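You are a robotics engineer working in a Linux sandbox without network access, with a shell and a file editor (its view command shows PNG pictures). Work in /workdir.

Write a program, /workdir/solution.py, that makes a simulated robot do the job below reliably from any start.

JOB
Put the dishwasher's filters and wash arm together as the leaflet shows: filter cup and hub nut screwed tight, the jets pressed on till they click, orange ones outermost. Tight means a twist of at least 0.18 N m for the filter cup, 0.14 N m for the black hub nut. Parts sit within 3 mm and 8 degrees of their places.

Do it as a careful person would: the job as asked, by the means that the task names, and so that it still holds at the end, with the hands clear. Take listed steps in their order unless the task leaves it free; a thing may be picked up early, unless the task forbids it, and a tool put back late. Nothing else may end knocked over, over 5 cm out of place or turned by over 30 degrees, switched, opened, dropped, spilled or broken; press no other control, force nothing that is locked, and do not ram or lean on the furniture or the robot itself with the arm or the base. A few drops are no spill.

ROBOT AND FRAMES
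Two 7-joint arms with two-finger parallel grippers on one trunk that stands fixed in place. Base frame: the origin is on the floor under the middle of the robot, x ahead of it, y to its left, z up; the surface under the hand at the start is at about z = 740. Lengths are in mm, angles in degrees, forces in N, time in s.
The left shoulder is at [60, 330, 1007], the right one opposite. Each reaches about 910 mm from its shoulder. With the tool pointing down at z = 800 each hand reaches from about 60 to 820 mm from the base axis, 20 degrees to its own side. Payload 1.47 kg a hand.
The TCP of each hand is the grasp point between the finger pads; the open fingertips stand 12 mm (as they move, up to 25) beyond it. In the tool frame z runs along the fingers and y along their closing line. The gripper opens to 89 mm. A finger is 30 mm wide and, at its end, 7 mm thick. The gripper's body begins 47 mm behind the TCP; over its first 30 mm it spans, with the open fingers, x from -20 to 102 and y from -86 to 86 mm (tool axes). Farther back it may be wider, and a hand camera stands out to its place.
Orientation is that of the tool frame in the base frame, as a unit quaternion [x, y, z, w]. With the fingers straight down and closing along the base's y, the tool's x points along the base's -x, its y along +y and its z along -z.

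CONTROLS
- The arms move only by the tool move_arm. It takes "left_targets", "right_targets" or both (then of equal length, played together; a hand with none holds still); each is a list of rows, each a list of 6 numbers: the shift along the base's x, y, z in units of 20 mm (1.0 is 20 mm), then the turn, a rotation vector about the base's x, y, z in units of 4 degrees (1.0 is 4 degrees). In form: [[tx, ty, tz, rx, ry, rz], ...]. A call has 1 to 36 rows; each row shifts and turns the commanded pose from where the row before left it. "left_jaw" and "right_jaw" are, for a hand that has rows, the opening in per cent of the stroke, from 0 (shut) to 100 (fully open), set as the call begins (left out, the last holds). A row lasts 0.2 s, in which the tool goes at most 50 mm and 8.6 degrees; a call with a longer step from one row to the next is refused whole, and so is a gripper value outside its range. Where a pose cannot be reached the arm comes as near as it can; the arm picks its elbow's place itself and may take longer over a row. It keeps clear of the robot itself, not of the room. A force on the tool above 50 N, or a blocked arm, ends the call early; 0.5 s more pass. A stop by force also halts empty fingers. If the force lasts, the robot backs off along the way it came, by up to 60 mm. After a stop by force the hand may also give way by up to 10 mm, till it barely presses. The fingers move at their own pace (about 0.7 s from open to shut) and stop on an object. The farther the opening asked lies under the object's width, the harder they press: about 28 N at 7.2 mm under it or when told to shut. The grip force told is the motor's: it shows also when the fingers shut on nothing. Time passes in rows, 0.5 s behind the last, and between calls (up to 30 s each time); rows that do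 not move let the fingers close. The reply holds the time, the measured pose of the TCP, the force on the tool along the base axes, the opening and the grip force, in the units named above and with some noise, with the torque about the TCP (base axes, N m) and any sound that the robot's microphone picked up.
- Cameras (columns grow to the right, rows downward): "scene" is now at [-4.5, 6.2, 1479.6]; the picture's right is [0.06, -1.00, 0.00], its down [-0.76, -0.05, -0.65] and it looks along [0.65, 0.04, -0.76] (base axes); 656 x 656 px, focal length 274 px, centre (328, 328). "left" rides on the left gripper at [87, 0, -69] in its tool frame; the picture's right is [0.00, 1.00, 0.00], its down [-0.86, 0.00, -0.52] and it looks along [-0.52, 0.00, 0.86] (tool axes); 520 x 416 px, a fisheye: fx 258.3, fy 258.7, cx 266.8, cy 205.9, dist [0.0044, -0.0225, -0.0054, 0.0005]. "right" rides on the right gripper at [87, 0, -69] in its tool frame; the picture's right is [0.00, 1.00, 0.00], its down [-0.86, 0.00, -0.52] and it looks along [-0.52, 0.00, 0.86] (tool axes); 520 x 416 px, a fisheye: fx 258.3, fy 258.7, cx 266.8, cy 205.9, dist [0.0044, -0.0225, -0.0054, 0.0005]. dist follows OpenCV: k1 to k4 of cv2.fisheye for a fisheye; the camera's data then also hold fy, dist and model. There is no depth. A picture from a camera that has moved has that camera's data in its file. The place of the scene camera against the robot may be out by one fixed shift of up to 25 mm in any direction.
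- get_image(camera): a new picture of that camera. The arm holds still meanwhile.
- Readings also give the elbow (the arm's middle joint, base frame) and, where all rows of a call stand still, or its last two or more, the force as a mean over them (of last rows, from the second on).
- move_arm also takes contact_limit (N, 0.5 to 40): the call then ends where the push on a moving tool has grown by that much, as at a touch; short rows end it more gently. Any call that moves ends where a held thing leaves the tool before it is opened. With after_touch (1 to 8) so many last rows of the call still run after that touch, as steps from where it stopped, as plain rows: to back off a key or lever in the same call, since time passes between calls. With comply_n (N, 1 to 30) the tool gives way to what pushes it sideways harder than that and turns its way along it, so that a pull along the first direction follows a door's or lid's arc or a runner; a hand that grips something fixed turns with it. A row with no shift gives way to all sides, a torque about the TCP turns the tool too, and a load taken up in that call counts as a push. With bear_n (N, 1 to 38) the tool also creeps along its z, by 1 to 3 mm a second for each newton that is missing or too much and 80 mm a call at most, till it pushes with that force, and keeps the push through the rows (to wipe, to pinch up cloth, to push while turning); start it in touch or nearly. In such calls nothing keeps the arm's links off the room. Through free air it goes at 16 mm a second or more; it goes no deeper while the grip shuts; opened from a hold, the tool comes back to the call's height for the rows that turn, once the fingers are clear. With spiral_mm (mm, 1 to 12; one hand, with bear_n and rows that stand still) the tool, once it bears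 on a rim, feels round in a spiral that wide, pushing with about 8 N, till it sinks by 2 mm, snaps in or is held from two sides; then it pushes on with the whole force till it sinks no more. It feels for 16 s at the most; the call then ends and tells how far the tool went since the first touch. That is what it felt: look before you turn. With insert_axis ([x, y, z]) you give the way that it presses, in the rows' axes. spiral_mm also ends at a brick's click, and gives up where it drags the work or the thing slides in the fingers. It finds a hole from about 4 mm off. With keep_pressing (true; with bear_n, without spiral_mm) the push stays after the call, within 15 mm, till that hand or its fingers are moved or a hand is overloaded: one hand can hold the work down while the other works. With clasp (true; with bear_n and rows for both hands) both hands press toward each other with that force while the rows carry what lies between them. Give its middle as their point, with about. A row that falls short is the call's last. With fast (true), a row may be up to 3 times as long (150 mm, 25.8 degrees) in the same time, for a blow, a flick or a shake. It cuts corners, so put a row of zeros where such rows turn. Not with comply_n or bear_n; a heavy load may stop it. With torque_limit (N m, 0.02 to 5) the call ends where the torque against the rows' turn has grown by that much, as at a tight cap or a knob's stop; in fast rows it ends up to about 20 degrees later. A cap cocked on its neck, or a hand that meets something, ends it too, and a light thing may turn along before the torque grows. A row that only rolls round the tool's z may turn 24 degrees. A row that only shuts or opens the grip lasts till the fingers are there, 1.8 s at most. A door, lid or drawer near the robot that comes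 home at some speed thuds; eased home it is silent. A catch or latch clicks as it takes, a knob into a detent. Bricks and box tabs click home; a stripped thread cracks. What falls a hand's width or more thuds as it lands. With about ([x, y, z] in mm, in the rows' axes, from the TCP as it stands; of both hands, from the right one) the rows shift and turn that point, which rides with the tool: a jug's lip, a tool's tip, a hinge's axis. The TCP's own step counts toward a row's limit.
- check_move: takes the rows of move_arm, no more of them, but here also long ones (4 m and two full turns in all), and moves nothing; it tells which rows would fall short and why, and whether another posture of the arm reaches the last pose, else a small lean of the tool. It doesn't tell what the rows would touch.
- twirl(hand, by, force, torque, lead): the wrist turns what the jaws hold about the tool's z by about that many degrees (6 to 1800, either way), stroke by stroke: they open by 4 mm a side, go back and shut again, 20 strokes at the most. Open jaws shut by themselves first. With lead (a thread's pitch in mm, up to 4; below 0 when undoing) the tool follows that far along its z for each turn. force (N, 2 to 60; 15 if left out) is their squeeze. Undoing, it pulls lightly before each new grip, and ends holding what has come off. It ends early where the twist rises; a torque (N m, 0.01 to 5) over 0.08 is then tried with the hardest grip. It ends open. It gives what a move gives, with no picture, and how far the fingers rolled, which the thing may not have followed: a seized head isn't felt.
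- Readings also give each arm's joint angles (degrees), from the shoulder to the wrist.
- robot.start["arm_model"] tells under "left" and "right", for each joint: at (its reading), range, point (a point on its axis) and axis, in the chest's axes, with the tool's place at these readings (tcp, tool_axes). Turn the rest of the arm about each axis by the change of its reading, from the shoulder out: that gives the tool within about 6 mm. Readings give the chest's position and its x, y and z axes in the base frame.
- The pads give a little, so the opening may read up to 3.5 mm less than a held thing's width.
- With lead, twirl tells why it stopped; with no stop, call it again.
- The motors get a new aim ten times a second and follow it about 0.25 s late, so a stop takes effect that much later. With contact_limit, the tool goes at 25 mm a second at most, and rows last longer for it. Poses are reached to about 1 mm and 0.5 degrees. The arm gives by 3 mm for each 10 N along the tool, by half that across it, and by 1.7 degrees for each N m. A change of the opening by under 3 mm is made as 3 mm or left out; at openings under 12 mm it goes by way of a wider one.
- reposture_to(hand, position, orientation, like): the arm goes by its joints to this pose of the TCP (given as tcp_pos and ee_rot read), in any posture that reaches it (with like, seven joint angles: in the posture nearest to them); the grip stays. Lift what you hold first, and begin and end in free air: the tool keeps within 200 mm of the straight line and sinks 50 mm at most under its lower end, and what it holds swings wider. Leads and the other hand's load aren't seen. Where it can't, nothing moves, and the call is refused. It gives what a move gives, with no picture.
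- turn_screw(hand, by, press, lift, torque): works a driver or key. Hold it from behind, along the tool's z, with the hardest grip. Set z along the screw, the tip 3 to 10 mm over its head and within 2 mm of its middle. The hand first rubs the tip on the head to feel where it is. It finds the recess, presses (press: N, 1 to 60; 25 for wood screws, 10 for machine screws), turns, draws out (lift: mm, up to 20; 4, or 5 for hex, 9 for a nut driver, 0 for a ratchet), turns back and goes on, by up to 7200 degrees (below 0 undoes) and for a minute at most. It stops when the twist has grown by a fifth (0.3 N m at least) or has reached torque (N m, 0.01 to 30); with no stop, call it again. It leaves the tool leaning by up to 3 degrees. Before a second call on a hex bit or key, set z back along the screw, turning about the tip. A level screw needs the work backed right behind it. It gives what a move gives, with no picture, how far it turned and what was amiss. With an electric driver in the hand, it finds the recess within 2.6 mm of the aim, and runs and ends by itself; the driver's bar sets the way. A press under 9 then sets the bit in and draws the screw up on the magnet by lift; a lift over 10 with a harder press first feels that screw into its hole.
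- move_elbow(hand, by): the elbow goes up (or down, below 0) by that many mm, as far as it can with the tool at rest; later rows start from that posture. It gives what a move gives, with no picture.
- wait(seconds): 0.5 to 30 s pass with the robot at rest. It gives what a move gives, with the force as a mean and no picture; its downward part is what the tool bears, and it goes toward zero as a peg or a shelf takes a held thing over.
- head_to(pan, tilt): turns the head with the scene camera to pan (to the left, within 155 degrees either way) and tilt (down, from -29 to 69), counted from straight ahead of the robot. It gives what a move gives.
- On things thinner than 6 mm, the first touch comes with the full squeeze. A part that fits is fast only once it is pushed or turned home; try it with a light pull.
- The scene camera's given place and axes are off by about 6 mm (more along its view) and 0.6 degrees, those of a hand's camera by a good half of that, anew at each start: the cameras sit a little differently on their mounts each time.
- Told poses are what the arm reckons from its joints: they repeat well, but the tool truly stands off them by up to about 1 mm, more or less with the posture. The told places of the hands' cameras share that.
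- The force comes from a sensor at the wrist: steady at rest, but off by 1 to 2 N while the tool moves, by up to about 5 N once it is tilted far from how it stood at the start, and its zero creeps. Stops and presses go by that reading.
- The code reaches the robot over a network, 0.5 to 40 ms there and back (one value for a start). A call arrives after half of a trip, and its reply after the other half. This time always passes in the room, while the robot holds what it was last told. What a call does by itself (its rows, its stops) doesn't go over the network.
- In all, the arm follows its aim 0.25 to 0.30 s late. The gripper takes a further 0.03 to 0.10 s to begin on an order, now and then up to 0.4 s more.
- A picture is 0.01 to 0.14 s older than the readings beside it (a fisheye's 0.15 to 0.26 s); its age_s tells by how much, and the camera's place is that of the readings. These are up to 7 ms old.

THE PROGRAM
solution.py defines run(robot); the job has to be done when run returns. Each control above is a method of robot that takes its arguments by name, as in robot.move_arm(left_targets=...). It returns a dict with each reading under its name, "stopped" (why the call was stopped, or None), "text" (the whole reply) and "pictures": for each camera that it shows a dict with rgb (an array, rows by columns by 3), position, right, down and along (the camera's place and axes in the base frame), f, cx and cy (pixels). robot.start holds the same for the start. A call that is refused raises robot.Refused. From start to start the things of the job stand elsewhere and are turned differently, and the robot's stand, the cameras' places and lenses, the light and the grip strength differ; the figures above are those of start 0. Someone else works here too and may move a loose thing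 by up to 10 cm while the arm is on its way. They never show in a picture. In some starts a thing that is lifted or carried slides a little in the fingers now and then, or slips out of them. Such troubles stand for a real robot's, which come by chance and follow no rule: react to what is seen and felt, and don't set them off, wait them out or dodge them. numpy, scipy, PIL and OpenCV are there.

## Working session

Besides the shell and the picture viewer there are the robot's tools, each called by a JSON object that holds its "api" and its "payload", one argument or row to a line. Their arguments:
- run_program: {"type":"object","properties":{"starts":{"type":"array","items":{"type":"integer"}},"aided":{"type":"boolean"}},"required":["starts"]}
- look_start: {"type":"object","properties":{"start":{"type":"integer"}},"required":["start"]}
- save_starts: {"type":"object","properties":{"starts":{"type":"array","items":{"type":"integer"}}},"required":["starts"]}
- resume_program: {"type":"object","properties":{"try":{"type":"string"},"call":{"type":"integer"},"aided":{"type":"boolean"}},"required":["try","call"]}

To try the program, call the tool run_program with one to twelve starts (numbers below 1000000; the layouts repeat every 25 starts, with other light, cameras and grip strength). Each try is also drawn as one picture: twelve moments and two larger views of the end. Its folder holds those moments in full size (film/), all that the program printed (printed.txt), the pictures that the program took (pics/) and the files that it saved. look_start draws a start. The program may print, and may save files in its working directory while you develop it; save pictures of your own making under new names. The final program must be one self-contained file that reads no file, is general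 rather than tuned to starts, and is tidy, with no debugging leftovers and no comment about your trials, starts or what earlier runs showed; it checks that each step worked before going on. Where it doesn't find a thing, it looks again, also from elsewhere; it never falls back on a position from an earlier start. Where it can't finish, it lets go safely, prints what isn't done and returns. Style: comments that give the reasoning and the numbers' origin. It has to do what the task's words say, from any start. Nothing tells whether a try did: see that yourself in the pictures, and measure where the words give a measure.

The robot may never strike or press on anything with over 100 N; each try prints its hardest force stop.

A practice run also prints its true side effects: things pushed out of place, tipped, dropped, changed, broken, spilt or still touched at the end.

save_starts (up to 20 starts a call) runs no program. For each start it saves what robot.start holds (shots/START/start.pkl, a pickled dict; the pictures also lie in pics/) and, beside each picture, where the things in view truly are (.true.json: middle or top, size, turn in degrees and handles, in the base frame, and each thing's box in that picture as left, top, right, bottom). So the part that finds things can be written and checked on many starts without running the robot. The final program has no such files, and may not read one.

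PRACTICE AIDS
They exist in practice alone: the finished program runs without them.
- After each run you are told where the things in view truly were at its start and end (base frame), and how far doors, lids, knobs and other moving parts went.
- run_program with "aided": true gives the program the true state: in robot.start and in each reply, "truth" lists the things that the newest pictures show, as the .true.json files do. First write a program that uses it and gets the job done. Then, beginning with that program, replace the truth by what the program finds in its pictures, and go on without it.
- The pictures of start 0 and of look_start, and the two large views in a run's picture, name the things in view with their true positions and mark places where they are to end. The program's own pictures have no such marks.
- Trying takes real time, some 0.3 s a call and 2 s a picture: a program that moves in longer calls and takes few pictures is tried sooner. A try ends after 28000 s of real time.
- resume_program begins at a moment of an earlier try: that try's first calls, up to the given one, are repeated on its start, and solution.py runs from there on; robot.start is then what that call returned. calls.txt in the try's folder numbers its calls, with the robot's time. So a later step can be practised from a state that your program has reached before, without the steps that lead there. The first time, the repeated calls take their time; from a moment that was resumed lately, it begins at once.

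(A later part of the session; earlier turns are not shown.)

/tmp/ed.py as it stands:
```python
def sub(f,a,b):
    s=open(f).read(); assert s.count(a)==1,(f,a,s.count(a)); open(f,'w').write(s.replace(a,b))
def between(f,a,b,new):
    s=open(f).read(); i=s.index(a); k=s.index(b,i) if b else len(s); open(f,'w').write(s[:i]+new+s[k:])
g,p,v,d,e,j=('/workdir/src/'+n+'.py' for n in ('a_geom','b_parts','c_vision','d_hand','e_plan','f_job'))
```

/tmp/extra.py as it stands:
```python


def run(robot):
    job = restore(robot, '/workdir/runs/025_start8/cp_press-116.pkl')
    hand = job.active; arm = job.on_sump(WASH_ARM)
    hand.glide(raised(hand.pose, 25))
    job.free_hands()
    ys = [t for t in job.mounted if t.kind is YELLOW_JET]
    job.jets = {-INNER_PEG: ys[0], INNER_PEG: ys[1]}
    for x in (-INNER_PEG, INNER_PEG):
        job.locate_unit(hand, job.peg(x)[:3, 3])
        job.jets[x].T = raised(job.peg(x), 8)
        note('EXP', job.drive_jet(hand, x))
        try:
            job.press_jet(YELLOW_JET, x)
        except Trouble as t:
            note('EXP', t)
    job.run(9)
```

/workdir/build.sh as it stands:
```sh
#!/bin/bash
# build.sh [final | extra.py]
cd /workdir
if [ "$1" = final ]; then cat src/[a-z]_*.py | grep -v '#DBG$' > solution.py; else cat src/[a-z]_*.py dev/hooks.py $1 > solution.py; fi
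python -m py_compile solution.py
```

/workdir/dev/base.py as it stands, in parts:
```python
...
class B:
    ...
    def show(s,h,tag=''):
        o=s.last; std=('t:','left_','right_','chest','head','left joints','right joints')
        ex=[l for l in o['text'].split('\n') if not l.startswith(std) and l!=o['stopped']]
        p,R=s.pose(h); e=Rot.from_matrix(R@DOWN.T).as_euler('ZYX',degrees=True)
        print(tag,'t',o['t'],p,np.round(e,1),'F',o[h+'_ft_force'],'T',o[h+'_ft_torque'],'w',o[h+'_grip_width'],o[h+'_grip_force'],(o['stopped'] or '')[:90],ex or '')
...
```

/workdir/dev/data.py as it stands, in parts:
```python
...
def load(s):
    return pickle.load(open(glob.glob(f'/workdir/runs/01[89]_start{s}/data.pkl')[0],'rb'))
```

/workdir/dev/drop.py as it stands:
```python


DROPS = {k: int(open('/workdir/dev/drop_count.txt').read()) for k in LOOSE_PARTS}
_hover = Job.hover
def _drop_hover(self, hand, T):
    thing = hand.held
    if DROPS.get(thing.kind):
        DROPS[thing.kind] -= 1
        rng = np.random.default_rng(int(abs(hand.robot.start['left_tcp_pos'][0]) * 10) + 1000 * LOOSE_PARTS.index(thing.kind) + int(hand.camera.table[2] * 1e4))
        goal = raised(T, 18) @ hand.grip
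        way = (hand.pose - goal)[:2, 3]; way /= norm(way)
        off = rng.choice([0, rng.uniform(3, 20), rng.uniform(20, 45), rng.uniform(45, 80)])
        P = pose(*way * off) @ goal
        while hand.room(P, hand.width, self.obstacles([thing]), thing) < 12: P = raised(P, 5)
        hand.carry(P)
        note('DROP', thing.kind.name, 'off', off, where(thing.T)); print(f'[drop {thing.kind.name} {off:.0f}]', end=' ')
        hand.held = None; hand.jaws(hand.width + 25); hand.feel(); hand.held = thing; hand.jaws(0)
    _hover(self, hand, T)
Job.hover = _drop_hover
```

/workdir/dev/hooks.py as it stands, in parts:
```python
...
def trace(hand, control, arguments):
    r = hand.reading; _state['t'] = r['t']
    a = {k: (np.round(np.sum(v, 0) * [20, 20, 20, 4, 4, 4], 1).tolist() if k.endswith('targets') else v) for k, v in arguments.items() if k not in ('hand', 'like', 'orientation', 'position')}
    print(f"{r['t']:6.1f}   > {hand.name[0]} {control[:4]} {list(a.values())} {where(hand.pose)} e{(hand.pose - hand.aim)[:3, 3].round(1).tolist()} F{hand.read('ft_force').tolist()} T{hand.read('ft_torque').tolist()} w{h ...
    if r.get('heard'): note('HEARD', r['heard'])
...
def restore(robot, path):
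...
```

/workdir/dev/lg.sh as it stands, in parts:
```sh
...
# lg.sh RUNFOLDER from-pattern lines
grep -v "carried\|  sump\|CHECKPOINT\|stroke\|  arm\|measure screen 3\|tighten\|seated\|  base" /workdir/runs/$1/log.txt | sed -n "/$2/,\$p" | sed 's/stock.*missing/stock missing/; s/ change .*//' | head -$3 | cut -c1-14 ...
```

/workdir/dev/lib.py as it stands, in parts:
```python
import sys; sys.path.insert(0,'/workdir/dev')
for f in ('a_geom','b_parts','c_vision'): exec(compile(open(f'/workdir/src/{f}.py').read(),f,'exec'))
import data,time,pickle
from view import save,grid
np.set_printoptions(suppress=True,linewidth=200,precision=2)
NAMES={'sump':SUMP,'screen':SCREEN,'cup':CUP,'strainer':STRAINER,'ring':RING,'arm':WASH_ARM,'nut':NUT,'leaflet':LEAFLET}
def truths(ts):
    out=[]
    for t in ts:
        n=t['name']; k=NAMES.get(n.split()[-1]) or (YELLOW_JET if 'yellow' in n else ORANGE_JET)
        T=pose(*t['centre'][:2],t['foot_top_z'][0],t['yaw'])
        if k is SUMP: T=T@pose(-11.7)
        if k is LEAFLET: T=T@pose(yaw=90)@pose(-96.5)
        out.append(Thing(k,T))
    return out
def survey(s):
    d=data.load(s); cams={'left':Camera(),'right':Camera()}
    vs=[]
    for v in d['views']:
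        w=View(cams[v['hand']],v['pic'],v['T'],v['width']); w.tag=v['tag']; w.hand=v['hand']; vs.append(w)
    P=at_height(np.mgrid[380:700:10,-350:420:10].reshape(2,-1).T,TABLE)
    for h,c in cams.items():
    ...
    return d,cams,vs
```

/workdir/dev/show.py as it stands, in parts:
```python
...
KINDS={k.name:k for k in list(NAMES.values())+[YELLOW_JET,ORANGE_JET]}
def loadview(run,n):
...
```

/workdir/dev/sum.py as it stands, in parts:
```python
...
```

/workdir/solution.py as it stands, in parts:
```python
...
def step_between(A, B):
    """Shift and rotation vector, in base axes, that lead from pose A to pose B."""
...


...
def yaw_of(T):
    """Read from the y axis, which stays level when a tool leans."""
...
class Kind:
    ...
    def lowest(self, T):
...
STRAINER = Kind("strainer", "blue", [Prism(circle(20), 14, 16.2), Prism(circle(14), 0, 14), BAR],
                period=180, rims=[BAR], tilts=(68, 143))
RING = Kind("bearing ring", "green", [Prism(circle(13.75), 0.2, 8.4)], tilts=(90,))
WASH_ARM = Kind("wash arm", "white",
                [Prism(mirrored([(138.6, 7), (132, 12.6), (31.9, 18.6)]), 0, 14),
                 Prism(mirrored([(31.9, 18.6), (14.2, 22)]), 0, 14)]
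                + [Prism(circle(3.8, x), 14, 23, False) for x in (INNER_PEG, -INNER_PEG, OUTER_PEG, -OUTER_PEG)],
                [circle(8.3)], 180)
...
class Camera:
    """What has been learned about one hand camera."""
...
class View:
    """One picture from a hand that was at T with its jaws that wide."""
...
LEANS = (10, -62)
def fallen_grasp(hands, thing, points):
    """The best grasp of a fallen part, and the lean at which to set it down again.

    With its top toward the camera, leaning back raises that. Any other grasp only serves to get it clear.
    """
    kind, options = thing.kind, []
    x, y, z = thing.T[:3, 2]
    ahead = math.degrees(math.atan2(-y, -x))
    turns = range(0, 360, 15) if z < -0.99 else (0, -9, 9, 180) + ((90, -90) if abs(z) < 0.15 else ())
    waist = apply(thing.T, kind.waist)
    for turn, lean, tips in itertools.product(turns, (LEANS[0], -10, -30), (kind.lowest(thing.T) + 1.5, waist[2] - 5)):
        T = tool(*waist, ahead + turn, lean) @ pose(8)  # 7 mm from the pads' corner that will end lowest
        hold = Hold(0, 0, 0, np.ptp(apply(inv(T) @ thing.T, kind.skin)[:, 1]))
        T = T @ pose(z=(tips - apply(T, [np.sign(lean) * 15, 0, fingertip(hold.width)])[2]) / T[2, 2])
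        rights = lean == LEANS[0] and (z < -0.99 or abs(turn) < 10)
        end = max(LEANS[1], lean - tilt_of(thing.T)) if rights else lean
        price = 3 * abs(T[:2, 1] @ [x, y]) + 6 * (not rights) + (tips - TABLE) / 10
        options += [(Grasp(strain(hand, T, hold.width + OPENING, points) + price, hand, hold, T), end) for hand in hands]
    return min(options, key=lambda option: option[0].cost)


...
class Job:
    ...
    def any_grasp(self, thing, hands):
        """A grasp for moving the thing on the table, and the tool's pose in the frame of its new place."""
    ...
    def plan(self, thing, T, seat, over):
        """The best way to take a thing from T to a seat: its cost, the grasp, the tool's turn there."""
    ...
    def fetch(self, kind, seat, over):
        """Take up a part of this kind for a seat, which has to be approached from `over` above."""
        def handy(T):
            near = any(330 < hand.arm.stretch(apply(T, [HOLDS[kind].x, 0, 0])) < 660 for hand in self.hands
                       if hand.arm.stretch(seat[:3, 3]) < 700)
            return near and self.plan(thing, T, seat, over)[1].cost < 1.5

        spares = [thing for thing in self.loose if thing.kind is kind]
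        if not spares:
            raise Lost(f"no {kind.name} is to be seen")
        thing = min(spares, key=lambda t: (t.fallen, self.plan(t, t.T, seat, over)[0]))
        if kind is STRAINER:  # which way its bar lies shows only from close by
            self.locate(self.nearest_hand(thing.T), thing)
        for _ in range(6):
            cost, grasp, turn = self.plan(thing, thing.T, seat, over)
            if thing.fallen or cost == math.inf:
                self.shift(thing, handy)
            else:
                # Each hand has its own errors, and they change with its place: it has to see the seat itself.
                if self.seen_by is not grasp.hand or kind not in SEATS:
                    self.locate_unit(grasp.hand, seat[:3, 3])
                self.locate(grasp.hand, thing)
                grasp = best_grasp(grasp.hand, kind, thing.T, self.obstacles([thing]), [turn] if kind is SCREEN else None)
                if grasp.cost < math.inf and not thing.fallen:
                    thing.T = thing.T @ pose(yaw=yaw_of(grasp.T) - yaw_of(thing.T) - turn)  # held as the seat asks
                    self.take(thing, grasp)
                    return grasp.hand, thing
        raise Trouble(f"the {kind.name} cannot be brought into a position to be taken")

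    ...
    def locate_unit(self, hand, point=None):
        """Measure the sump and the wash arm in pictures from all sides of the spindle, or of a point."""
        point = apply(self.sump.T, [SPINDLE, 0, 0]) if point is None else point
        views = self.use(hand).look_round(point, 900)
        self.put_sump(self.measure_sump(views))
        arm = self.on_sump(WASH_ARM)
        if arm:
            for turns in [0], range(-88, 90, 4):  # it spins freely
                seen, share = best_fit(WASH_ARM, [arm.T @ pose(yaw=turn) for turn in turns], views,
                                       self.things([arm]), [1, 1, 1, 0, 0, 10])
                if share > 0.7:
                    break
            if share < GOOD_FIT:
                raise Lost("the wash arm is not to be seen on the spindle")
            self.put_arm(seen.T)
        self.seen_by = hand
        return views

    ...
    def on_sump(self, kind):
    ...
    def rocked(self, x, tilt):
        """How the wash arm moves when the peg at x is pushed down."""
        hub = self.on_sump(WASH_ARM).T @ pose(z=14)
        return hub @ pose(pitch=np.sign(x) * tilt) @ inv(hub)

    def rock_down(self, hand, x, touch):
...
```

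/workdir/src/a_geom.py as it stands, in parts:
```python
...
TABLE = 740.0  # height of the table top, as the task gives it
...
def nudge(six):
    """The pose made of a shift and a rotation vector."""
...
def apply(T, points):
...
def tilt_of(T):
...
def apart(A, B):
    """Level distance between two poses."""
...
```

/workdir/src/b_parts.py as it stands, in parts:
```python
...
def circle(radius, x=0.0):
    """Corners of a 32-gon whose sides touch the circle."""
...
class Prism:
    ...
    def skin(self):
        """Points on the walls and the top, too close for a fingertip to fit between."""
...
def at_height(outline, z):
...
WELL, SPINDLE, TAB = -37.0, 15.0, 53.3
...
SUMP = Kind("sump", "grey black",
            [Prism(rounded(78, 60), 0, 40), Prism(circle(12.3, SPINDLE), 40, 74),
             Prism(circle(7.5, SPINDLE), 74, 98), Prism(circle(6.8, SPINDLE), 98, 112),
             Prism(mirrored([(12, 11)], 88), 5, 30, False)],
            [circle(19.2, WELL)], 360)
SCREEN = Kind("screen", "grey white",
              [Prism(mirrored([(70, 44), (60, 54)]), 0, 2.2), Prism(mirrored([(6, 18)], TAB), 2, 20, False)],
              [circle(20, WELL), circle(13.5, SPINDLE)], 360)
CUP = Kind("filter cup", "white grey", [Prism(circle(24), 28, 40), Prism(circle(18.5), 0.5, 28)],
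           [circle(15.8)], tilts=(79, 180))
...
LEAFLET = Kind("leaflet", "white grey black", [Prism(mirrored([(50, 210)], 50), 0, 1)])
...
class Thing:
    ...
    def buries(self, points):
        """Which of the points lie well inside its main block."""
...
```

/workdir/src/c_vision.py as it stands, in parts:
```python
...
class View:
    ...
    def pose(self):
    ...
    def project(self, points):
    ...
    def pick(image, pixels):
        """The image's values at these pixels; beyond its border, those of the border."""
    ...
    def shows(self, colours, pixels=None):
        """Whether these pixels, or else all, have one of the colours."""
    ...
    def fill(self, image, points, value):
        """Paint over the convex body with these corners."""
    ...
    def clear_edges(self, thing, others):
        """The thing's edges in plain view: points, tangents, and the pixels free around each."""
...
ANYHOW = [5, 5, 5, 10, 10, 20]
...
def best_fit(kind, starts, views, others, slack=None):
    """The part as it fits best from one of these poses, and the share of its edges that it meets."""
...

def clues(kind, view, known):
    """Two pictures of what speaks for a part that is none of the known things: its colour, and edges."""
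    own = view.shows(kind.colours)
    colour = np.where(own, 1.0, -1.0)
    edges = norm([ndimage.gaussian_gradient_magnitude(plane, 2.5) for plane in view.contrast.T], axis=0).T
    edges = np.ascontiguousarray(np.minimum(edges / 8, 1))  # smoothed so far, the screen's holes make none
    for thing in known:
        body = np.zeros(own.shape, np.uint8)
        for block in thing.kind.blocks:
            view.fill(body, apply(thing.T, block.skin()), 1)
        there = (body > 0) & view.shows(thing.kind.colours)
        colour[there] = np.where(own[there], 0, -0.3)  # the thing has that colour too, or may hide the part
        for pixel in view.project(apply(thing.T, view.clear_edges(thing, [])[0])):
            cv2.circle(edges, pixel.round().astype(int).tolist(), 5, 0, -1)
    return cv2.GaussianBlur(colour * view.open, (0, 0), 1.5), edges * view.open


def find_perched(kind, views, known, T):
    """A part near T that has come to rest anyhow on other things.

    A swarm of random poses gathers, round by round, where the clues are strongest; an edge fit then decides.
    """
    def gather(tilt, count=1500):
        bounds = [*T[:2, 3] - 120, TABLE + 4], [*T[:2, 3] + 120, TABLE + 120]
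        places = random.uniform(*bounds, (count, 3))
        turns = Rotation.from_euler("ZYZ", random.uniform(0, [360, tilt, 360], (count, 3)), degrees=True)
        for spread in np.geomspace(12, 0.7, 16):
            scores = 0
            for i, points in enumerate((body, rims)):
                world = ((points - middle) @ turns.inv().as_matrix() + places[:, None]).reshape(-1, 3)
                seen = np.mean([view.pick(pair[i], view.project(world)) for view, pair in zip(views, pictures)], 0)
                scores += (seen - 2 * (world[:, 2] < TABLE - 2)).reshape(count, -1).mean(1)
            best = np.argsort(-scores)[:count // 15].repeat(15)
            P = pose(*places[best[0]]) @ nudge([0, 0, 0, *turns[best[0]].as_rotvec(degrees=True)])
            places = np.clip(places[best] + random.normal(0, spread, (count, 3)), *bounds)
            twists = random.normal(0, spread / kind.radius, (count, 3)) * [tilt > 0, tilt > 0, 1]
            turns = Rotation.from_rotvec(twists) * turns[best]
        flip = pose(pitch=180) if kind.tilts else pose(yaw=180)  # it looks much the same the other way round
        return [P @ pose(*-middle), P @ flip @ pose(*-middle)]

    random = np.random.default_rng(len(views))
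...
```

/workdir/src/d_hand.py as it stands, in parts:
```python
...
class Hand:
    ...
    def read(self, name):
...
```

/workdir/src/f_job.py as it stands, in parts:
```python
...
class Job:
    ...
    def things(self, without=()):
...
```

View /tmp/a.png

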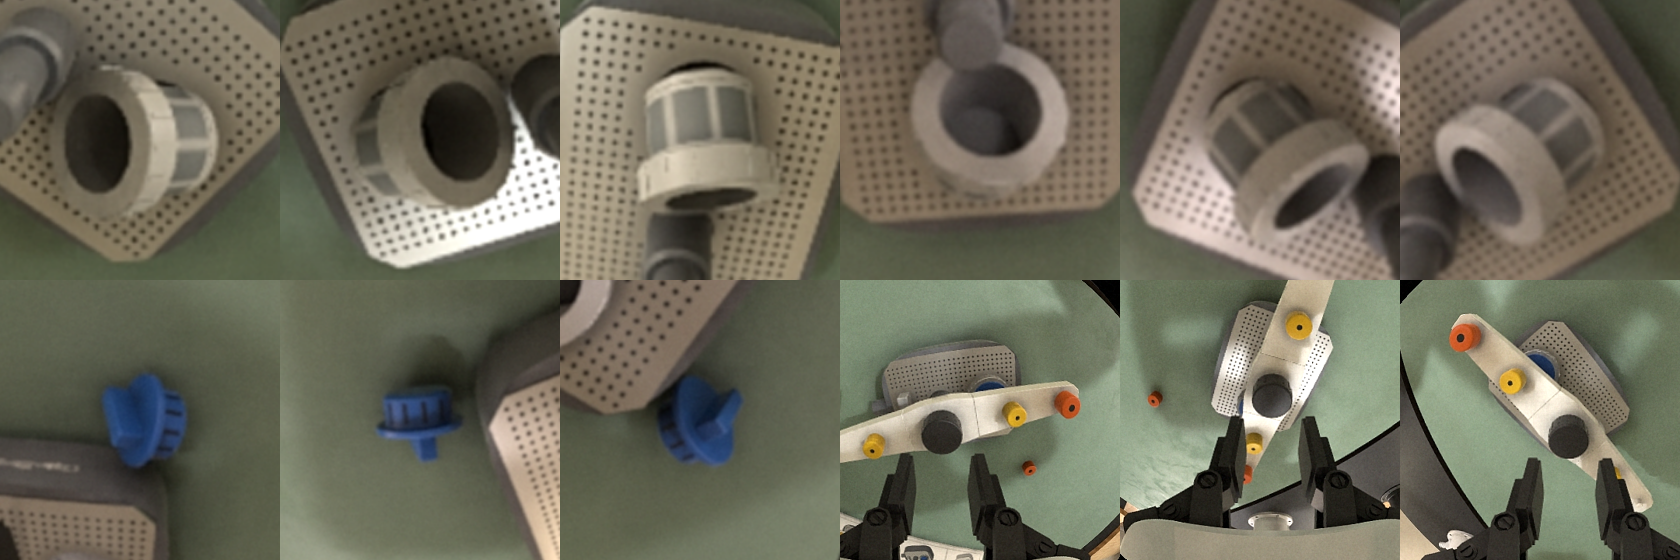

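```bash
cd /workdir; cat > /tmp/e6.py <<'E'
exec(open('/tmp/ed.py').read())
between(v,'def clues(',None,'''def clues(kind, view, known):
    """Two pictures of what speaks for a part that is none of the known things: its colour, and edges.

    An edge is a complex number with twice the angle of its normal, so that both of its senses count alike.
    """
    own = view.shows(kind.colours)
    colour = np.where(own, 1.0, -1.0)
    # Smoothed so far, the screen's holes make no edges.
    down, right = (ndimage.gaussian_filter(view.contrast, (2, 2, 0), order) for order in ((1, 0, 0), (0, 1, 0)))
    edges, new = ((right + 1j * down) ** 2).sum(2), view.open.copy()
    for thing in known:
        body = np.zeros(own.shape, np.uint8)
        for block in thing.kind.blocks:
            view.fill(body, apply(thing.T, block.skin()), 1)
        there = (body > 0) & view.shows(thing.kind.colours)
        colour[there] = np.where(own[there], 0, -0.3)  # the thing has that colour too, or may hide the part
        for pixel in view.project(apply(thing.T, view.clear_edges(thing, [])[0])):
            cv2.circle(new, pixel.round().astype(int).tolist(), 4, 0, -1)
    return cv2.GaussianBlur(colour * view.open, (0, 0), 1.5), new * edges / (abs(edges) + 25)


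def find_perched(kind, views, known, T):
    """A part near T that has come to rest anyhow on other things.

    A swarm of random poses gathers, round by round, where the clues are strongest; an edge fit then decides.
    """
    def rate(places, turns):
        world = (points - middle) @ turns.inv().as_matrix() + places[:, None]
        scores = -2.0 * (world[:, :40, 2] < TABLE - 2).mean(1)
        for thing in known:
            if thing.kind is SUMP:
                scores -= 2 * thing.buries(world[:, :12].reshape(-1, 3)).reshape(len(world), -1).mean(1)
        for view, (colour, edges) in zip(views, pictures):
            body, rim, beside = np.split(view.project(world.reshape(-1, 3)).reshape(len(world), -1, 2), 3, 1)
            normals = (beside - rim) @ [1j, -1]
            crossing = (view.pick(edges, rim).T * abs(normals) ** 2 / (normals ** 2 + 1e-9)).real
            scores += (view.pick(colour, body).T + crossing).mean(1) / len(views)
        return scores

    def gather(tilt, reach, count=1500):
        bounds = [*T[:2, 3] - reach, TABLE + 4], [*T[:2, 3] + reach, TABLE + 120]
        places = random.uniform(*bounds, (count, 3))
        turns = Rotation.from_euler("ZYZ", random.uniform(0, [360, tilt, 360], (count, 3)), degrees=True)
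        for spread in np.geomspace(12, 0.7, 16):
            best = np.argsort(-rate(places, turns))[:count // 15].repeat(15)
            P = pose(*places[best[0]]) @ nudge([0, 0, 0, *turns[best[0]].as_rotvec(degrees=True)])
            places = np.clip(places[best] + random.normal(0, spread, (count, 3)), *bounds)
            twists = random.normal(0, spread / kind.radius, (count, 3)) * [tilt > 0, tilt > 0, 1]
            turns = Rotation.from_rotvec(twists) * turns[best]
        flip = pose(pitch=180) if kind.tilts else pose(yaw=180)  # it looks much the same the other way round
        return [P @ pose(*-middle), P @ flip @ pose(*-middle)]

    random = np.random.default_rng(SEED)
    known = [thing for thing in known if thing.kind is not LEAFLET and apart(thing.T, T) < 350]
    pictures, middle = [clues(kind, view, known) for view in views], kind.skin.mean(0)
    rims = random.choice(np.vstack([np.c_[at_height(block.middles, block.top), block.along]
                                    for block in kind.blocks[:1] + kind.rims]), 40)
    points = np.vstack([random.choice(kind.skin, 40), rims[:, :3], rims[:, :3] + rims[:, 3:]])
    # From a low carry most parts land upright; the long, flat ones never tilt far.
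    most = max(kind.tilts, default=25) + 20
    starts = [P for tilt, reach in itertools.product((0, most / 2, most), (40, 120)) for P in gather(tilt, reach)]
    thing, share = best_fit(kind, [T] + [P for P in starts if tilt_of(P) < most], views, known, ANYHOW)
    shown = np.mean([view.shows(kind.colours, view.project(apply(thing.T, kind.skin))) for view in views])
    note("  perched", kind.name, share, shown, where(thing.T), "tilt", tilt_of(thing.T))  #DBG
    return thing if share > 0.6 and shown > 0.2 else None  # of so many poses, a false one can meet half its edges
''')
E
python /tmp/e6.py
cat > dev/perched.py <<'E'
__name__='x'; exec(open('/workdir/dev/show.py').read())
import re
res=[]
def note(*a): res.append(f'{a[2]:.2f}/{a[3]:.2f}{a[4]}t{a[6]:.0f}')
def where(T): return f'({T[0,3]:.0f},{T[1,3]:.0f},{T[2,3]:.0f})'
def case(run,name,k=0):
    L=open(f'/workdir/runs/{run}/trace.txt').read().split('\n'); pics=[]; cp=None; hits=0
    for l in L:
        if l.strip().startswith('pic '): pics.append(int(l.split()[1]))
        if 'CHECKPOINT' in l and 'press' not in l: cp=l.split()[-1]
        if 'perched '+name in l:
            if hits==k: break
            hits+=1
    d=pickle.load(open(f'/workdir/runs/{run}/cp_{cp}.pkl','rb')); kind=KINDS[name]
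    known=[Thing(KINDS[n],T) for n,T in d['fixed']+d['mounted']+[x for x in d['loose'] if x[0]!=name]]
    vs=[loadview(run,n) for n in pics[-6:]]
    seat={'screen':(0,40),'filter cup':(WELL,18),'strainer':(WELL,40),'bearing ring':(SPINDLE,74),'wash arm':(SPINDLE,83)}.get(name,(SPINDLE,111))
    return kind,vs,known,known[0].T@pose(seat[0],0,seat[1]),l.split(name)[1]
CASES=[('039_start15','filter cup'),('039_start10','filter cup'),('037_start8','filter cup'),('037_start2','filter cup'),('037_start1','strainer'),('037_start2','strainer'),('039_start2','bearing ring'),('039_start2','orange jet'),('037_start2','screen'),('037_start8','screen'),('037_start2','hub nut'),('037_start2','yellow jet'),('039_start2','hub nut'),('039_start2','yellow jet')]
for i,(run,name) in enumerate(CASES):
    if len(sys.argv)>1 and str(i) not in sys.argv[1:]: continue
    kind,vs,known,T,old=case(run,name); t=time.time(); res.clear()
    for SEED in range(3): find_perched(kind,vs,known,T)
    print(i,name[:6],' '.join(res),f'{(time.time()-t)/3:.0f}s  was',old[:32],flush=True)
E
(OMP_NUM_THREADS=1 python dev/perched.py 0 1 2 3 4 5 6 > /tmp/p1.txt 2>&1 &) ; OMP_NUM_THREADS=1 python dev/perched.py 7 8 9 10 11 12 13 2>&1 | tail -8; sleep 20; tail -8 /tmp/p1.txt
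```

```text
Traceback (most recent call last):
  File "/workdir/dev/perched.py", line 22, in <module>
    kind,vs,known,T,old=case(run,name); t=time.time(); res.clear()
                        ~~~~^^^^^^^^^^
  File "/workdir/dev/perched.py", line 18, in case
    return kind,vs,known,known[0].T@pose(seat[0],0,seat[1]),l.split(name)[1]
                                                            ~~~~~~~~~~~~~^^^
IndexError: list index out of range
0 filter 0.75/0.79(526,26,782)t47 0.76/0.80(526,26,782)t47 0.76/0.80(527,26,782)t47 10s  was  0.17 0.78 (515.6,9.5,758.9;148.
1 filter 0.76/0.90(589,150,781)t46 0.75/0.89(589,150,781)t46 0.76/0.90(589,151,781)t46 10s  was  0 0.87 (566.6,148.2,758.4;177.0
2 filter 0.87/0.77(515,2,782)t0 0.87/0.76(515,2,782)t1 0.88/0.76(515,2,782)t0 10s  was  0.49 0.79 (431.8,19.3,794.0;-34
3 filter 0.94/0.78(404,100,782)t0 0.94/0.78(404,100,782)t1 0.94/0.78(404,100,782)t1 9s  was  0.93 0.78 (403.8,99.8,782.3;164
4 strain 0.91/0.80(600,69,794)t1 0.92/0.79(600,69,794)t1 0.92/0.79(600,69,794)t1 7s  was  0.39 0.86 (589.2,72.2,817.2;169
5 strain 0.92/0.75(392,61,780)t1 0.92/0.75(392,61,780)t1 0.92/0.75(392,61,780)t1 7s  was  0.92 0.79 (391.6,60.8,779.9;-61
```

```bash
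cd /workdir; (OMP_NUM_THREADS=1 python dev/perched.py 6 7 8 > /tmp/p1.txt 2>&1 &) ; OMP_NUM_THREADS=1 python dev/perched.py 9 10 11 2>&1 | tail -8; sleep 15; tail -8 /tmp/p1.txt
```

```text
9 screen 1.00/0.92(480,-15,780)t0 1.00/0.92(480,-15,780)t0 1.00/0.92(480,-15,780)t0 13s  was  1.00 0.91 (479.7,-14.7,780.3;14
10 hub nu 0.50/0.43(374,-113,749)t15 0.76/0.48(375,-107,756)t88 0.46/0.44(375,-113,749)t18 9s  was  0.49 0.51 (368.3,-128.6,758.7;-
11 yellow 0.55/0.00(412,24,809)t75 0.55/0.00(414,24,809)t69 0.49/0.00(416,25,810)t72 9s  was  0.54 0.00 (405.6,9.6,778.9;-169
6 bearin 0.91/0.35(417,16,814)t1 0.90/0.38(417,16,814)t1 0.90/0.37(417,16,814)t1 12s  was  0.90 0.42 (417.1,15.8,822.8;158
7 orange 0.93/0.47(357,116,845)t0 0.95/0.48(358,116,845)t1 0.95/0.47(357,116,845)t0 9s  was  0.92 0.53 (357.5,115.8,844.9;-1
8 screen 0.99/0.83(528,90,750)t11 1.00/0.83(528,90,750)t11 1.00/0.83(528,90,750)t11 10s  was  0.99 0.84 (527.9,89.6,749.8;-74
6 bearin 0.91/0.35(417,16,814)t1 0.90/0.38(417,16,814)t1 0.90/0.37(417,16,814)t1 14s  was  0.90 0.42 (417.1,15.8,822.8;158
```

```bash
cd /workdir; cat > /tmp/e7.py <<'E'
exec(open('/tmp/ed.py').read())
sub(v,'default_rng(SEED)','default_rng()')
sub(j,'''key=lambda t: (t.fallen, self.plan(t, t.T, seat, over)[0]))''','''key=lambda t: (not t.fallen, self.plan(t, t.T, seat, over)[0]))  # one may lie on the seat''')
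sub(e,'''    turns = range(0, 360, 15) if z < -0.99 else (0, -9, 9, 180) + ((90, -90) if abs(z) < 0.15 else ())
    waist = apply(thing.T, kind.waist)
    for turn, lean, tips in itertools.product(turns, (LEANS[0], -10, -30), (kind.lowest(thing.T) + 1.5, waist[2] - 5)):
''','''    waist = apply(thing.T, kind.waist)
    for turn, lean, tips in itertools.product((-9, 9, *range(0, 360, 15)), (LEANS[0], 28, -10, -30),
                                              (kind.lowest(thing.T) + 1.5, waist[2] - 5)):
''')
sub(e,'''        price = 3 * abs(T[:2, 1] @ [x, y]) + 6 * (not rights) + (tips - TABLE) / 10
''','''        skew = abs(T[:2, 1] @ [x, y])  # 0 with the pads on its round wall, 1 on its ends; between, they turn it
        price = 3 * skew + 12 * skew * (1 - skew) + 6 * (not rights) + (tips - TABLE) / 10
''')
sub(j,'''            for turns in [0], range(-88, 90, 4):  # it spins freely
                seen, share = best_fit(WASH_ARM, [arm.T @ pose(yaw=turn) for turn in turns], views,
                                       self.things([arm]), [1, 1, 1, 0, 0, 10])
''','''            for turns, tilt in ([0], 0), (range(-88, 90, 4), 2):  # it spins freely, and can stay rocked
                seen, share = best_fit(WASH_ARM, [arm.T @ pose(yaw=turn) for turn in turns], views,
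                                       self.things([arm]), [1, 1, 1, tilt, tilt, 10])
''')
sub(j,'''        """How the wash arm moves when the peg at x is pushed down."""
        hub = self.on_sump(WASH_ARM).T @ pose(z=14)
        return hub @ pose(pitch=np.sign(x) * tilt) @ inv(hub)
''','''        """How the wash arm moves when the peg at x is pushed down to this angle."""
        hub = self.on_sump(WASH_ARM).T @ pose(z=14)
        return pose(*hub[:3, 3], yaw_of(hub), np.sign(x) * tilt) @ inv(hub)
''')
E
python /tmp/e7.py; ./build.sh; cp solution.py /tmp/soldev.py; ./build.sh final; cat > /tmp/c8.py <<'E'
import sys,pickle,types,os,glob; sys.path.insert(0,'/tmp'); os.chdir('/tmp')
from soldev import *
import soldev as S
def mk(s,cp):
    st=pickle.load(open('/workdir/shots/2/start.pkl','rb')); return S.restore(types.SimpleNamespace(start=st),f'/workdir/runs/039_start{s}/cp_{cp}.pkl')
for s,cp,kind,T in ((13,5,RING,pose(804.3,174.3,753.1,68.4,89.6)),(13,5,RING,pose(807.3,182.3,753.5,-111.7,90.8)),(10,4,STRAINER,pose(594.7,236,753.7,173.3,-68)),(10,4,STRAINER,pose(594.7,236,753.7,173.3,68))):
    job=mk(s,cp); t=next(t for t in job.loose if t.kind is kind); t.T=T
    t0=time.time(); g,grip=job.any_grasp(t,job.hands); print(t.kind.name,t.middle,g.cost,g.hand.name,where(g.T),180-tilt_of(g.T),g.hold.width,round(time.time()-t0,1))
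job=mk(2,10); arm=job.on_sump(WASH_ARM)
def loadview(run,n):
    d=pickle.load(open(f'/workdir/runs/{run}/v{n:03d}.pkl','rb')); c=Camera(); c.mount=d['mount']; c.table=d['table']; return View(c,d['pic'],d['T'],d['width'])
vs=[loadview('039_start2',n) for n in (738,739,740)]
for turns,tilt in ([0],0),(range(-88,90,4),2):
    t0=time.time(); seen,share=best_fit(WASH_ARM,[arm.T@pose(yaw=a) for a in turns],vs,job.things([arm]),[1,1,1,tilt,tilt,10]); print(share,where(seen.T),tilt_of(seen.T),step_between(np.eye(4),inv(arm.T)@seen.T),time.time()-t0)
E
python /tmp/c8.py
```

```text
bearing ring [806.13 178.69 753.22] 10.965083201455622 left (789.1,184.9,770.0;-21.6) 28.0 8.392713761641996 0.4
bearing ring [805.46 177.91 753.52] 10.989355369351777 left (789.0,185.0,770.3;-21.7) 28.0 8.585018474255595 0.4
strainer [607.6  234.53 758.92] 9.815637527778344 left (609.7,244.0,768.5;-96.7) 10.000000000000028 37.3118403940287 0.7
strainer [581.83 237.56 758.96] 9.772828045745678 left (581.9,247.3,768.5;-96.7) 10.000000000000028 37.3118403940287 0.7
0.4224137931034483 (418.1,15.3,825.3;-59.0) 1.2074182697257333e-06 [ 1.79 -0.09  2.3   0.   -0.    0.38] 0.10782170295715332
0.8859649122807017 (417.0,16.0,823.4;-58.1) 4.385366591221082 [ 0.62 -0.68  0.48  2.6  -3.53  1.17] 3.6880927085876465
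```

```bash
cd /workdir; cat >> dev/drop.py <<'E'
_run = run
def run(robot):
    rng = np.random.default_rng(int(abs(robot.start['left_tcp_pos'][1]) * 10))
    for k in rng.permutation(np.array([SCREEN, CUP, STRAINER, RING, WASH_ARM], object))[:3]: DROPS[k] = 0
    _run(robot)
E
./build.sh dev/drop.py
```

```text
(no output)
```

{"api": "run_program", "payload": {
  "starts": [15,16,17,19]
}}

```text
start 15: the program ran to its end; ended at 2251 s after 1662 calls; force stops 0; side effects: none; picture: runs/040_start15/film.png
truly, at the start (base frame, mm): dishwasher sump middle [489.0, -16.0, 796.0], turned -134.0 degrees; steel filter screen middle [785.0, 450.0, 750.0], turned -148.0 degrees; blue strainer middle [599.0, 224.0, 754.0], turned 108.0 degrees; green bearing ring middle [534.0, 396.0, 744.0], turned 101.0 degrees; white wash arm middle [774.0, -252.0, 751.0], turned 95.0 degrees; filter cup middle [792.0, 159.0, 760.0], turned -82.0 degrees; black hub nut middle [736.0, -13.0, 749.0], turned -155.0 degrees; yellow jet middle [669.0, -182.0, 747.0], turned -175.0 degrees; yellow jet middle [555.0, -216.0, 747.0], turned -59.0 degrees; orange jet middle [679.0, 95.0, 747.0], turned 174.0 degrees; orange jet middle [655.0, -106.0, 747.0], turned -21.0 degrees
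truly, at the end (base frame, mm): dishwasher sump middle [489.0, -17.0, 796.0], turned -135.0 degrees; steel filter screen middle [498.0, -9.0, 790.0], turned -135.0 degrees; blue strainer middle [523.0, 17.0, 794.0], turned 45.0 degrees; white wash arm middle [487.0, -19.0, 834.0], turned -140.0 degrees; filter cup middle [523.0, 18.0, 774.0], turned 91.0 degrees; black hub nut middle [590.0, -196.0, 749.0], turned 166.0 degrees; yellow jet middle [669.0, -182.0, 747.0], turned -175.0 degrees; yellow jet middle [555.0, -216.0, 747.0], turned -59.0 degrees; orange jet middle [679.0, 95.0, 747.0], turned 174.0 degrees; orange jet middle [655.0, -106.0, 747.0], turned -21.0 degrees
[drop strainer 41] Trying again: the strainer is no longer in the fingers.
Trying again: the bearing ring is not where it was.
[drop bearing ring 3] Trying again: the bearing ring is no longer in the fingers.
[drop hub nut 29] Trying again: the hub nut is no longer in the fingers.
Trying again: the hub nut is not home.
Trying again: the hub nut is not where it was.
Trying again: the hub nut is not where it was.
Trying again: the hub nut is not where it was.
Trying again: the hub nut is not where it was.
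Trying again: the hub nut is not where it was.
Trying again: the hub nut is not where it was.
Giving up, as it went wrong too often. Still to do: mount the hub nut, press on the first yellow jet, press on the second yellow jet, press on the first orange jet, press on the second orange jet, turn the wash arm along the sump.

start 16: the program ran to its end; ended at 3091 s after 2342 calls; force stops 0; side effects: none; picture: runs/040_start16/film.png
truly, at the start (base frame, mm): dishwasher sump middle [604.0, 93.0, 796.0], turned -168.0 degrees; steel filter screen middle [510.0, 355.0, 750.0], turned -27.0 degrees; blue strainer middle [674.0, 570.0, 754.0], turned -129.0 degrees; green bearing ring middle [675.0, 315.0, 744.0], turned -135.0 degrees; white wash arm middle [786.0, -220.0, 751.0], turned -94.0 degrees; filter cup middle [676.0, 457.0, 760.0], turned -101.0 degrees; black hub nut middle [405.0, -105.0, 749.0], turned -48.0 degrees; yellow jet middle [656.0, -226.0, 747.0], turned -120.0 degrees; yellow jet middle [591.0, -96.0, 747.0], turned -104.0 degrees; orange jet middle [726.0, 246.0, 747.0], turned -90.0 degrees; orange jet middle [712.0, -124.0, 747.0], turned -160.0 degrees
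truly, at the end (base frame, mm): dishwasher sump middle [594.0, 84.0, 796.0], turned -138.0 degrees; steel filter screen middle [603.0, 91.0, 790.0], turned -138.0 degrees; blue strainer middle [631.0, 116.0, 794.0], turned -140.0 degrees; white wash arm middle [591.0, 81.0, 834.0], turned 43.0 degrees; filter cup middle [630.0, 116.0, 774.0], turned 63.0 degrees; black hub nut middle [592.0, 81.0, 848.0], turned -49.0 degrees; yellow jet middle [637.0, 124.0, 845.0], turned -150.0 degrees; yellow jet middle [546.0, 38.0, 844.0], turned -111.0 degrees; orange jet middle [507.0, 1.0, 845.0], turned -42.0 degrees; orange jet middle [676.0, 161.0, 844.0], turned -19.0 degrees
[drop screen 45] Trying again: the screen is no longer in the fingers.
[drop bearing ring 14] Trying again: the bearing ring is no longer in the fingers.
Trying again: the wash arm is no longer in the fingers.
[drop hub nut 7] Trying again: the hub nut is no longer in the fingers.
[drop yellow jet 0] Trying again: the yellow jet is no longer in the fingers.
[drop orange jet 6] Trying again: the orange jet is no longer in the fingers.
Trying again: the orange jet is no longer in the fingers.
The unit is put together.

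start 17: the program ran to its end; ended at 2074 s after 1476 calls; force stops 0; side effects: none; picture: runs/040_start17/film.png
truly, at the start (base frame, mm): dishwasher sump middle [672.0, -28.0, 796.0], turned -92.0 degrees; steel filter screen middle [503.0, 151.0, 750.0], turned 147.0 degrees; blue strainer middle [430.0, 387.0, 754.0], turned 1.0 degrees; green bearing ring middle [479.0, -36.0, 744.0], turned -80.0 degrees; white wash arm middle [716.0, -303.0, 751.0], turned 85.0 degrees; filter cup middle [712.0, 159.0, 760.0], turned -80.0 degrees; black hub nut middle [582.0, -432.0, 749.0], turned -131.0 degrees; yellow jet middle [773.0, 55.0, 747.0], turned 1.0 degrees; yellow jet middle [470.0, -154.0, 747.0], turned -35.0 degrees; orange jet middle [524.0, -86.0, 747.0], turned -58.0 degrees; orange jet middle [638.0, -210.0, 747.0], turned -102.0 degrees
truly, at the end (base frame, mm): dishwasher sump middle [648.0, -65.0, 796.0], turned -62.0 degrees; steel filter screen middle [643.0, -55.0, 790.0], turned -63.0 degrees; blue strainer middle [625.0, -23.0, 794.0], turned -63.0 degrees; white wash arm middle [649.0, -69.0, 834.0], turned 117.0 degrees; filter cup middle [625.0, -22.0, 774.0], turned 110.0 degrees; black hub nut middle [599.0, -134.0, 756.0], turned -147.0 degrees; yellow jet middle [773.0, 55.0, 747.0], turned 1.0 degrees; yellow jet middle [470.0, -154.0, 747.0], turned -35.0 degrees; orange jet middle [524.0, -86.0, 747.0], turned -58.0 degrees; orange jet middle [638.0, -210.0, 747.0], turned -102.0 degrees
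[drop screen 47] Trying again: the screen is no longer in the fingers.
Trying again: the bearing ring has been moved.
[drop wash arm 0] Trying again: the wash arm is no longer in the fingers.
[drop hub nut 9] Trying again: the hub nut is no longer in the fingers.
Trying again: the hub nut is not where it was.
Trying again: the hub nut is not where it was.
Trying again: the hub nut is not where it was.
Trying again: the hub nut is not where it was.
Trying again: the hub nut is not where it was.
Trying again: the fingers closed to 19 mm on the hub nut.
Trying again: the hub nut is not where it was.
Giving up, as it went wrong too often. Still to do: mount the hub nut, press on the first yellow jet, press on the second yellow jet, press on the first orange jet, press on the second orange jet, turn the wash arm along the sump.

start 19: the program ran to its end; ended at 1378 s after 959 calls; force stops 0; side effects: none; picture: runs/040_start19/film.png
truly, at the start (base frame, mm): dishwasher sump middle [672.0, 175.0, 796.0], turned 6.0 degrees; steel filter screen middle [425.0, 65.0, 750.0], turned 88.0 degrees; blue strainer middle [602.0, 362.0, 754.0], turned -9.0 degrees; green bearing ring middle [538.0, 325.0, 744.0], turned -172.0 degrees; white wash arm middle [728.0, -144.0, 751.0], turned -109.0 degrees; filter cup middle [422.0, 211.0, 760.0], turned 112.0 degrees; black hub nut middle [492.0, -200.0, 749.0], turned -113.0 degrees; yellow jet middle [486.0, -129.0, 747.0], turned 78.0 degrees; yellow jet middle [574.0, -266.0, 747.0], turned 11.0 degrees; orange jet middle [614.0, -21.0, 747.0], turned -158.0 degrees; orange jet middle [595.0, -142.0, 747.0], turned 34.0 degrees
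truly, at the end (base frame, mm): dishwasher sump middle [666.0, 180.0, 796.0], turned 66.0 degrees; steel filter screen middle [661.0, 169.0, 790.0], turned 66.0 degrees; blue strainer middle [646.0, 136.0, 794.0], turned -114.0 degrees; green bearing ring middle [642.0, 208.0, 786.0], turned -151.0 degrees; white wash arm middle [728.0, -144.0, 751.0], turned -109.0 degrees; filter cup middle [646.0, 136.0, 774.0], turned 57.0 degrees; black hub nut middle [492.0, -200.0, 749.0], turned -113.0 degrees; yellow jet middle [486.0, -129.0, 747.0], turned 78.0 degrees; yellow jet middle [574.0, -266.0, 747.0], turned 11.0 degrees; orange jet middle [614.0, -21.0, 747.0], turned -158.0 degrees; orange jet middle [595.0, -142.0, 747.0], turned 34.0 degrees
[drop filter cup 0] Trying again: the filter cup is no longer in the fingers.
[drop bearing ring 42] Trying again: the bearing ring is no longer in the fingers.
Trying again: the fingers closed to 0 mm on the bearing ring.
Trying again: the fingers closed to 0 mm on the bearing ring.
Trying again: the bearing ring cannot be taken where it is.
Trying again: the fingers closed to 0 mm on the bearing ring.
Trying again: the bearing ring cannot be taken where it is.
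Trying again: the bearing ring cannot be taken where it is.
Trying again: the left hand has no clear way to [605. 213. 839.].
Giving up, as it went wrong too often. Still to do: mount the bearing ring, mount the wash arm, mount the hub nut, press on the first yellow jet, press on the second yellow jet, press on the first orange jet, press on the second orange jet, turn the wash arm along the sump.
```

```bash
cd /workdir; ./build.sh final; python dev/sum.py 040
```

```text
15 snap 0 [] tight 0.38 0.11 0.16 0.3 0.28 | slid | pecks 5 proud | chk 3.2 1.0 | fit 0.03 0.72 0.68
16 snap 4 ['thud'] tight 0.46 0.29 | slid | pecks 6 proud -1.4 -1.2 -1.2 -1.1 | chk 1.0 0.9 | fit 0.91 0.74 0.65
17 snap 0 [] tight 0.42 | slid | pecks 8 proud | chk 1.3 1.6 | fit 0.95 0.75 0.97
19 snap 0 ['thud'] tight 0.42 | slid | pecks 2 proud | chk 0.8 1.0 | fit 0.84 0.58 0.74
```

```bash
cd /workdir; cmp <(cat src/[a-z]_*.py | grep -v '#DBG$') solution.py && echo clean; sed -n '/DROP hub/,$p' runs/040_start15/log.txt | grep -v "carried\|  sump\|  arm\|measure screen 3" | sed 's/stock.*missing/stock missing/; s/ change .*//' | head -40 | cut -c1-170; grep "stock" runs/040_start15/log.txt | grep -o "hub nut[^)]*)', [0-9]*" | tail -8
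```

```text
clean
1116.3 DROP hub nut off 28.79 (515.0,-22.3,870.6;-134.0)
1119.7 TROUBLE the hub nut is no longer in the fingers
1221.9 stock missing []
1239.6   locate hub nut (574.6,-66.6,755.2;-76.5) tilt 86.91 moved 0.52
1239.6 shift hub nut right 86.91 (574.6,-66.6,755.2;-76.5) to (608.9,-178.1,766.4;-166.5) leans 10.00 62.00
1247.5   measure hub nut 1 0.61 (574.3,-65.9,755.2;-76.1)
1249.8   taken hub nut width 32.00 off [-0.26  0.    0.36]
1288.6   locate hub nut (615.7,-177.7,739.6;0.3) tilt 0.00 moved 1.26
1288.6 fetch hub nut right turn 345
1314.8   locate hub nut (615.9,-177.7,739.5;-2.5) tilt 0.00 moved 0.17
1323.1   measure hub nut 1 0.62 (615.3,-178.0,739.5;147.4)
1325.1   taken hub nut width 31.70 off [-0.11  0.    0.39]
1334.6   inhand hub nut 0.80 slid 0.72 [-0.44  0.49  0.07  0.11  0.09 -0.02]
1334.6   base wash arm 0.68
1339.3   seated hub nut 0.00 0.00 off [ 0.42  0.2  -0.02] F [0.  0.3 0.7]
1339.3   screw range 160 170
1342.3   stroke 0 160 [-0.5 -0.1 -0.1] [-0.6 -0.1  2.7] [-0.02 -0.04  0.  ] False
1353.2   stroke 160 330 [-0.2 -0.4 -3.6] [0.  0.1 0. ] [-0.02  0.01 -0.01] False
1364.8   stroke 490 330 [-0.1 -0.1 -4.1] [0.9 1.  4.3] [-0.06  0.03  0.  ] False
1379.4   stroke 821 330 [ 0.6  0.5 -4.1] [-0.1  1.5  7.2] [-0.06 -0.02  0.02] False
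1387.2   stroke 1151 330 [-1.9  2.5 -7.5] [ 1.  -0.5  0.2] [ 0.11  0.09 -0.21] True
1467.0   tighten [-0.16 -0.19 -0.06  0.12  0.11  0.17  0.17  0.14  0.13  0.22  0.22  0.18  0.17  0.15  0.17  0.16  0.09  0.12  0.15  0.12  0.09  0.09  0.1   0.1   0.06  0
  0.17  0.19  0.11  0.16  0.16  0.15  0.15  0.09  0.07  0.1   0.13  0.14  0.16  0.15  0.15  0.23  0.24  0.25  0.19  0.24  0.23  0.19  0.19  0.19  0.17  0.16  0.19  0.15  
1545.7   tighten [-0.13 -0.09 -0.09  0.08  0.09  0.1   0.14  0.13  0.15  0.18  0.17  0.19  0.16  0.22  0.14  0.22  0.2   0.17  0.16  0.15  0.14  0.14  0.15  0.14  0.12  0
  0.16  0.2   0.21  0.16  0.15  0.15  0.14  0.14  0.15  0.14  0.1   0.14  0.11  0.    0.1   0.12  0.14  0.17  0.18  0.17  0.18  0.2   0.21  0.17  0.22  0.17  0.18  0.18  
1629.1   tighten [-0.14 -0.12 -0.09  0.17 -0.02  0.15  0.13  0.14  0.09  0.11  0.12  0.1   0.14  0.16  0.15  0.16  0.17  0.19  0.2   0.22  0.21  0.18  0.17  0.17  0.15  0
  0.24  0.18  0.21  0.24  0.22  0.21  0.2   0.17  0.21  0.2   0.2   0.17  0.18  0.2   0.15  0.16  0.16  0.15  0.13  0.15  0.04  0.09  0.13  0.12  0.13  0.2   0.17  0.19  
1637.4   tighten [-0.06 -0.02  0.18  0.24  0.35  0.28]
1653.0   CHECK hub nut [-0.94  2.53 -1.74 -0.59  0.12 -0.13] 0.17
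1653.0 TROUBLE the hub nut is not home
1666.0   measure hub nut 3 0.32 (480.9,-25.1,830.6;-134.6)
1666.0 TROUBLE the hub nut is not where it was
1762.5 stock missing []
1777.2   measure hub nut 3 0.08 (487.2,-19.3,832.3;-134.7)
1777.2 TROUBLE the hub nut is not where it was
1877.7 stock missing []
1893.5   measure hub nut 3 0.05 (486.8,-19.2,838.8;-134.7)
1893.5 TROUBLE the hub nut is not where it was
1995.4 stock missing []
2010.7   measure hub nut 3 0.05 (487.0,-19.6,837.7;-134.7)
hub nut', '(735.7,-13.3,740.0;6.7)', 0
hub nut', '(735.9,-13.2,740.0;-10.6)', 0
hub nut', '(574.1,-66.6,755.5;-75.3)', 89
hub nut', '(487.3,-19.5,839.2;-134.5)', 0
hub nut', '(487.4,-19.5,839.1;-134.6)', 0
hub nut', '(487.4,-19.5,839.1;-134.6)', 0
hub nut', '(487.4,-19.4,839.1;-134.6)', 0
hub nut', '(487.4,-19.5,839.2;-134.6)', 0
```

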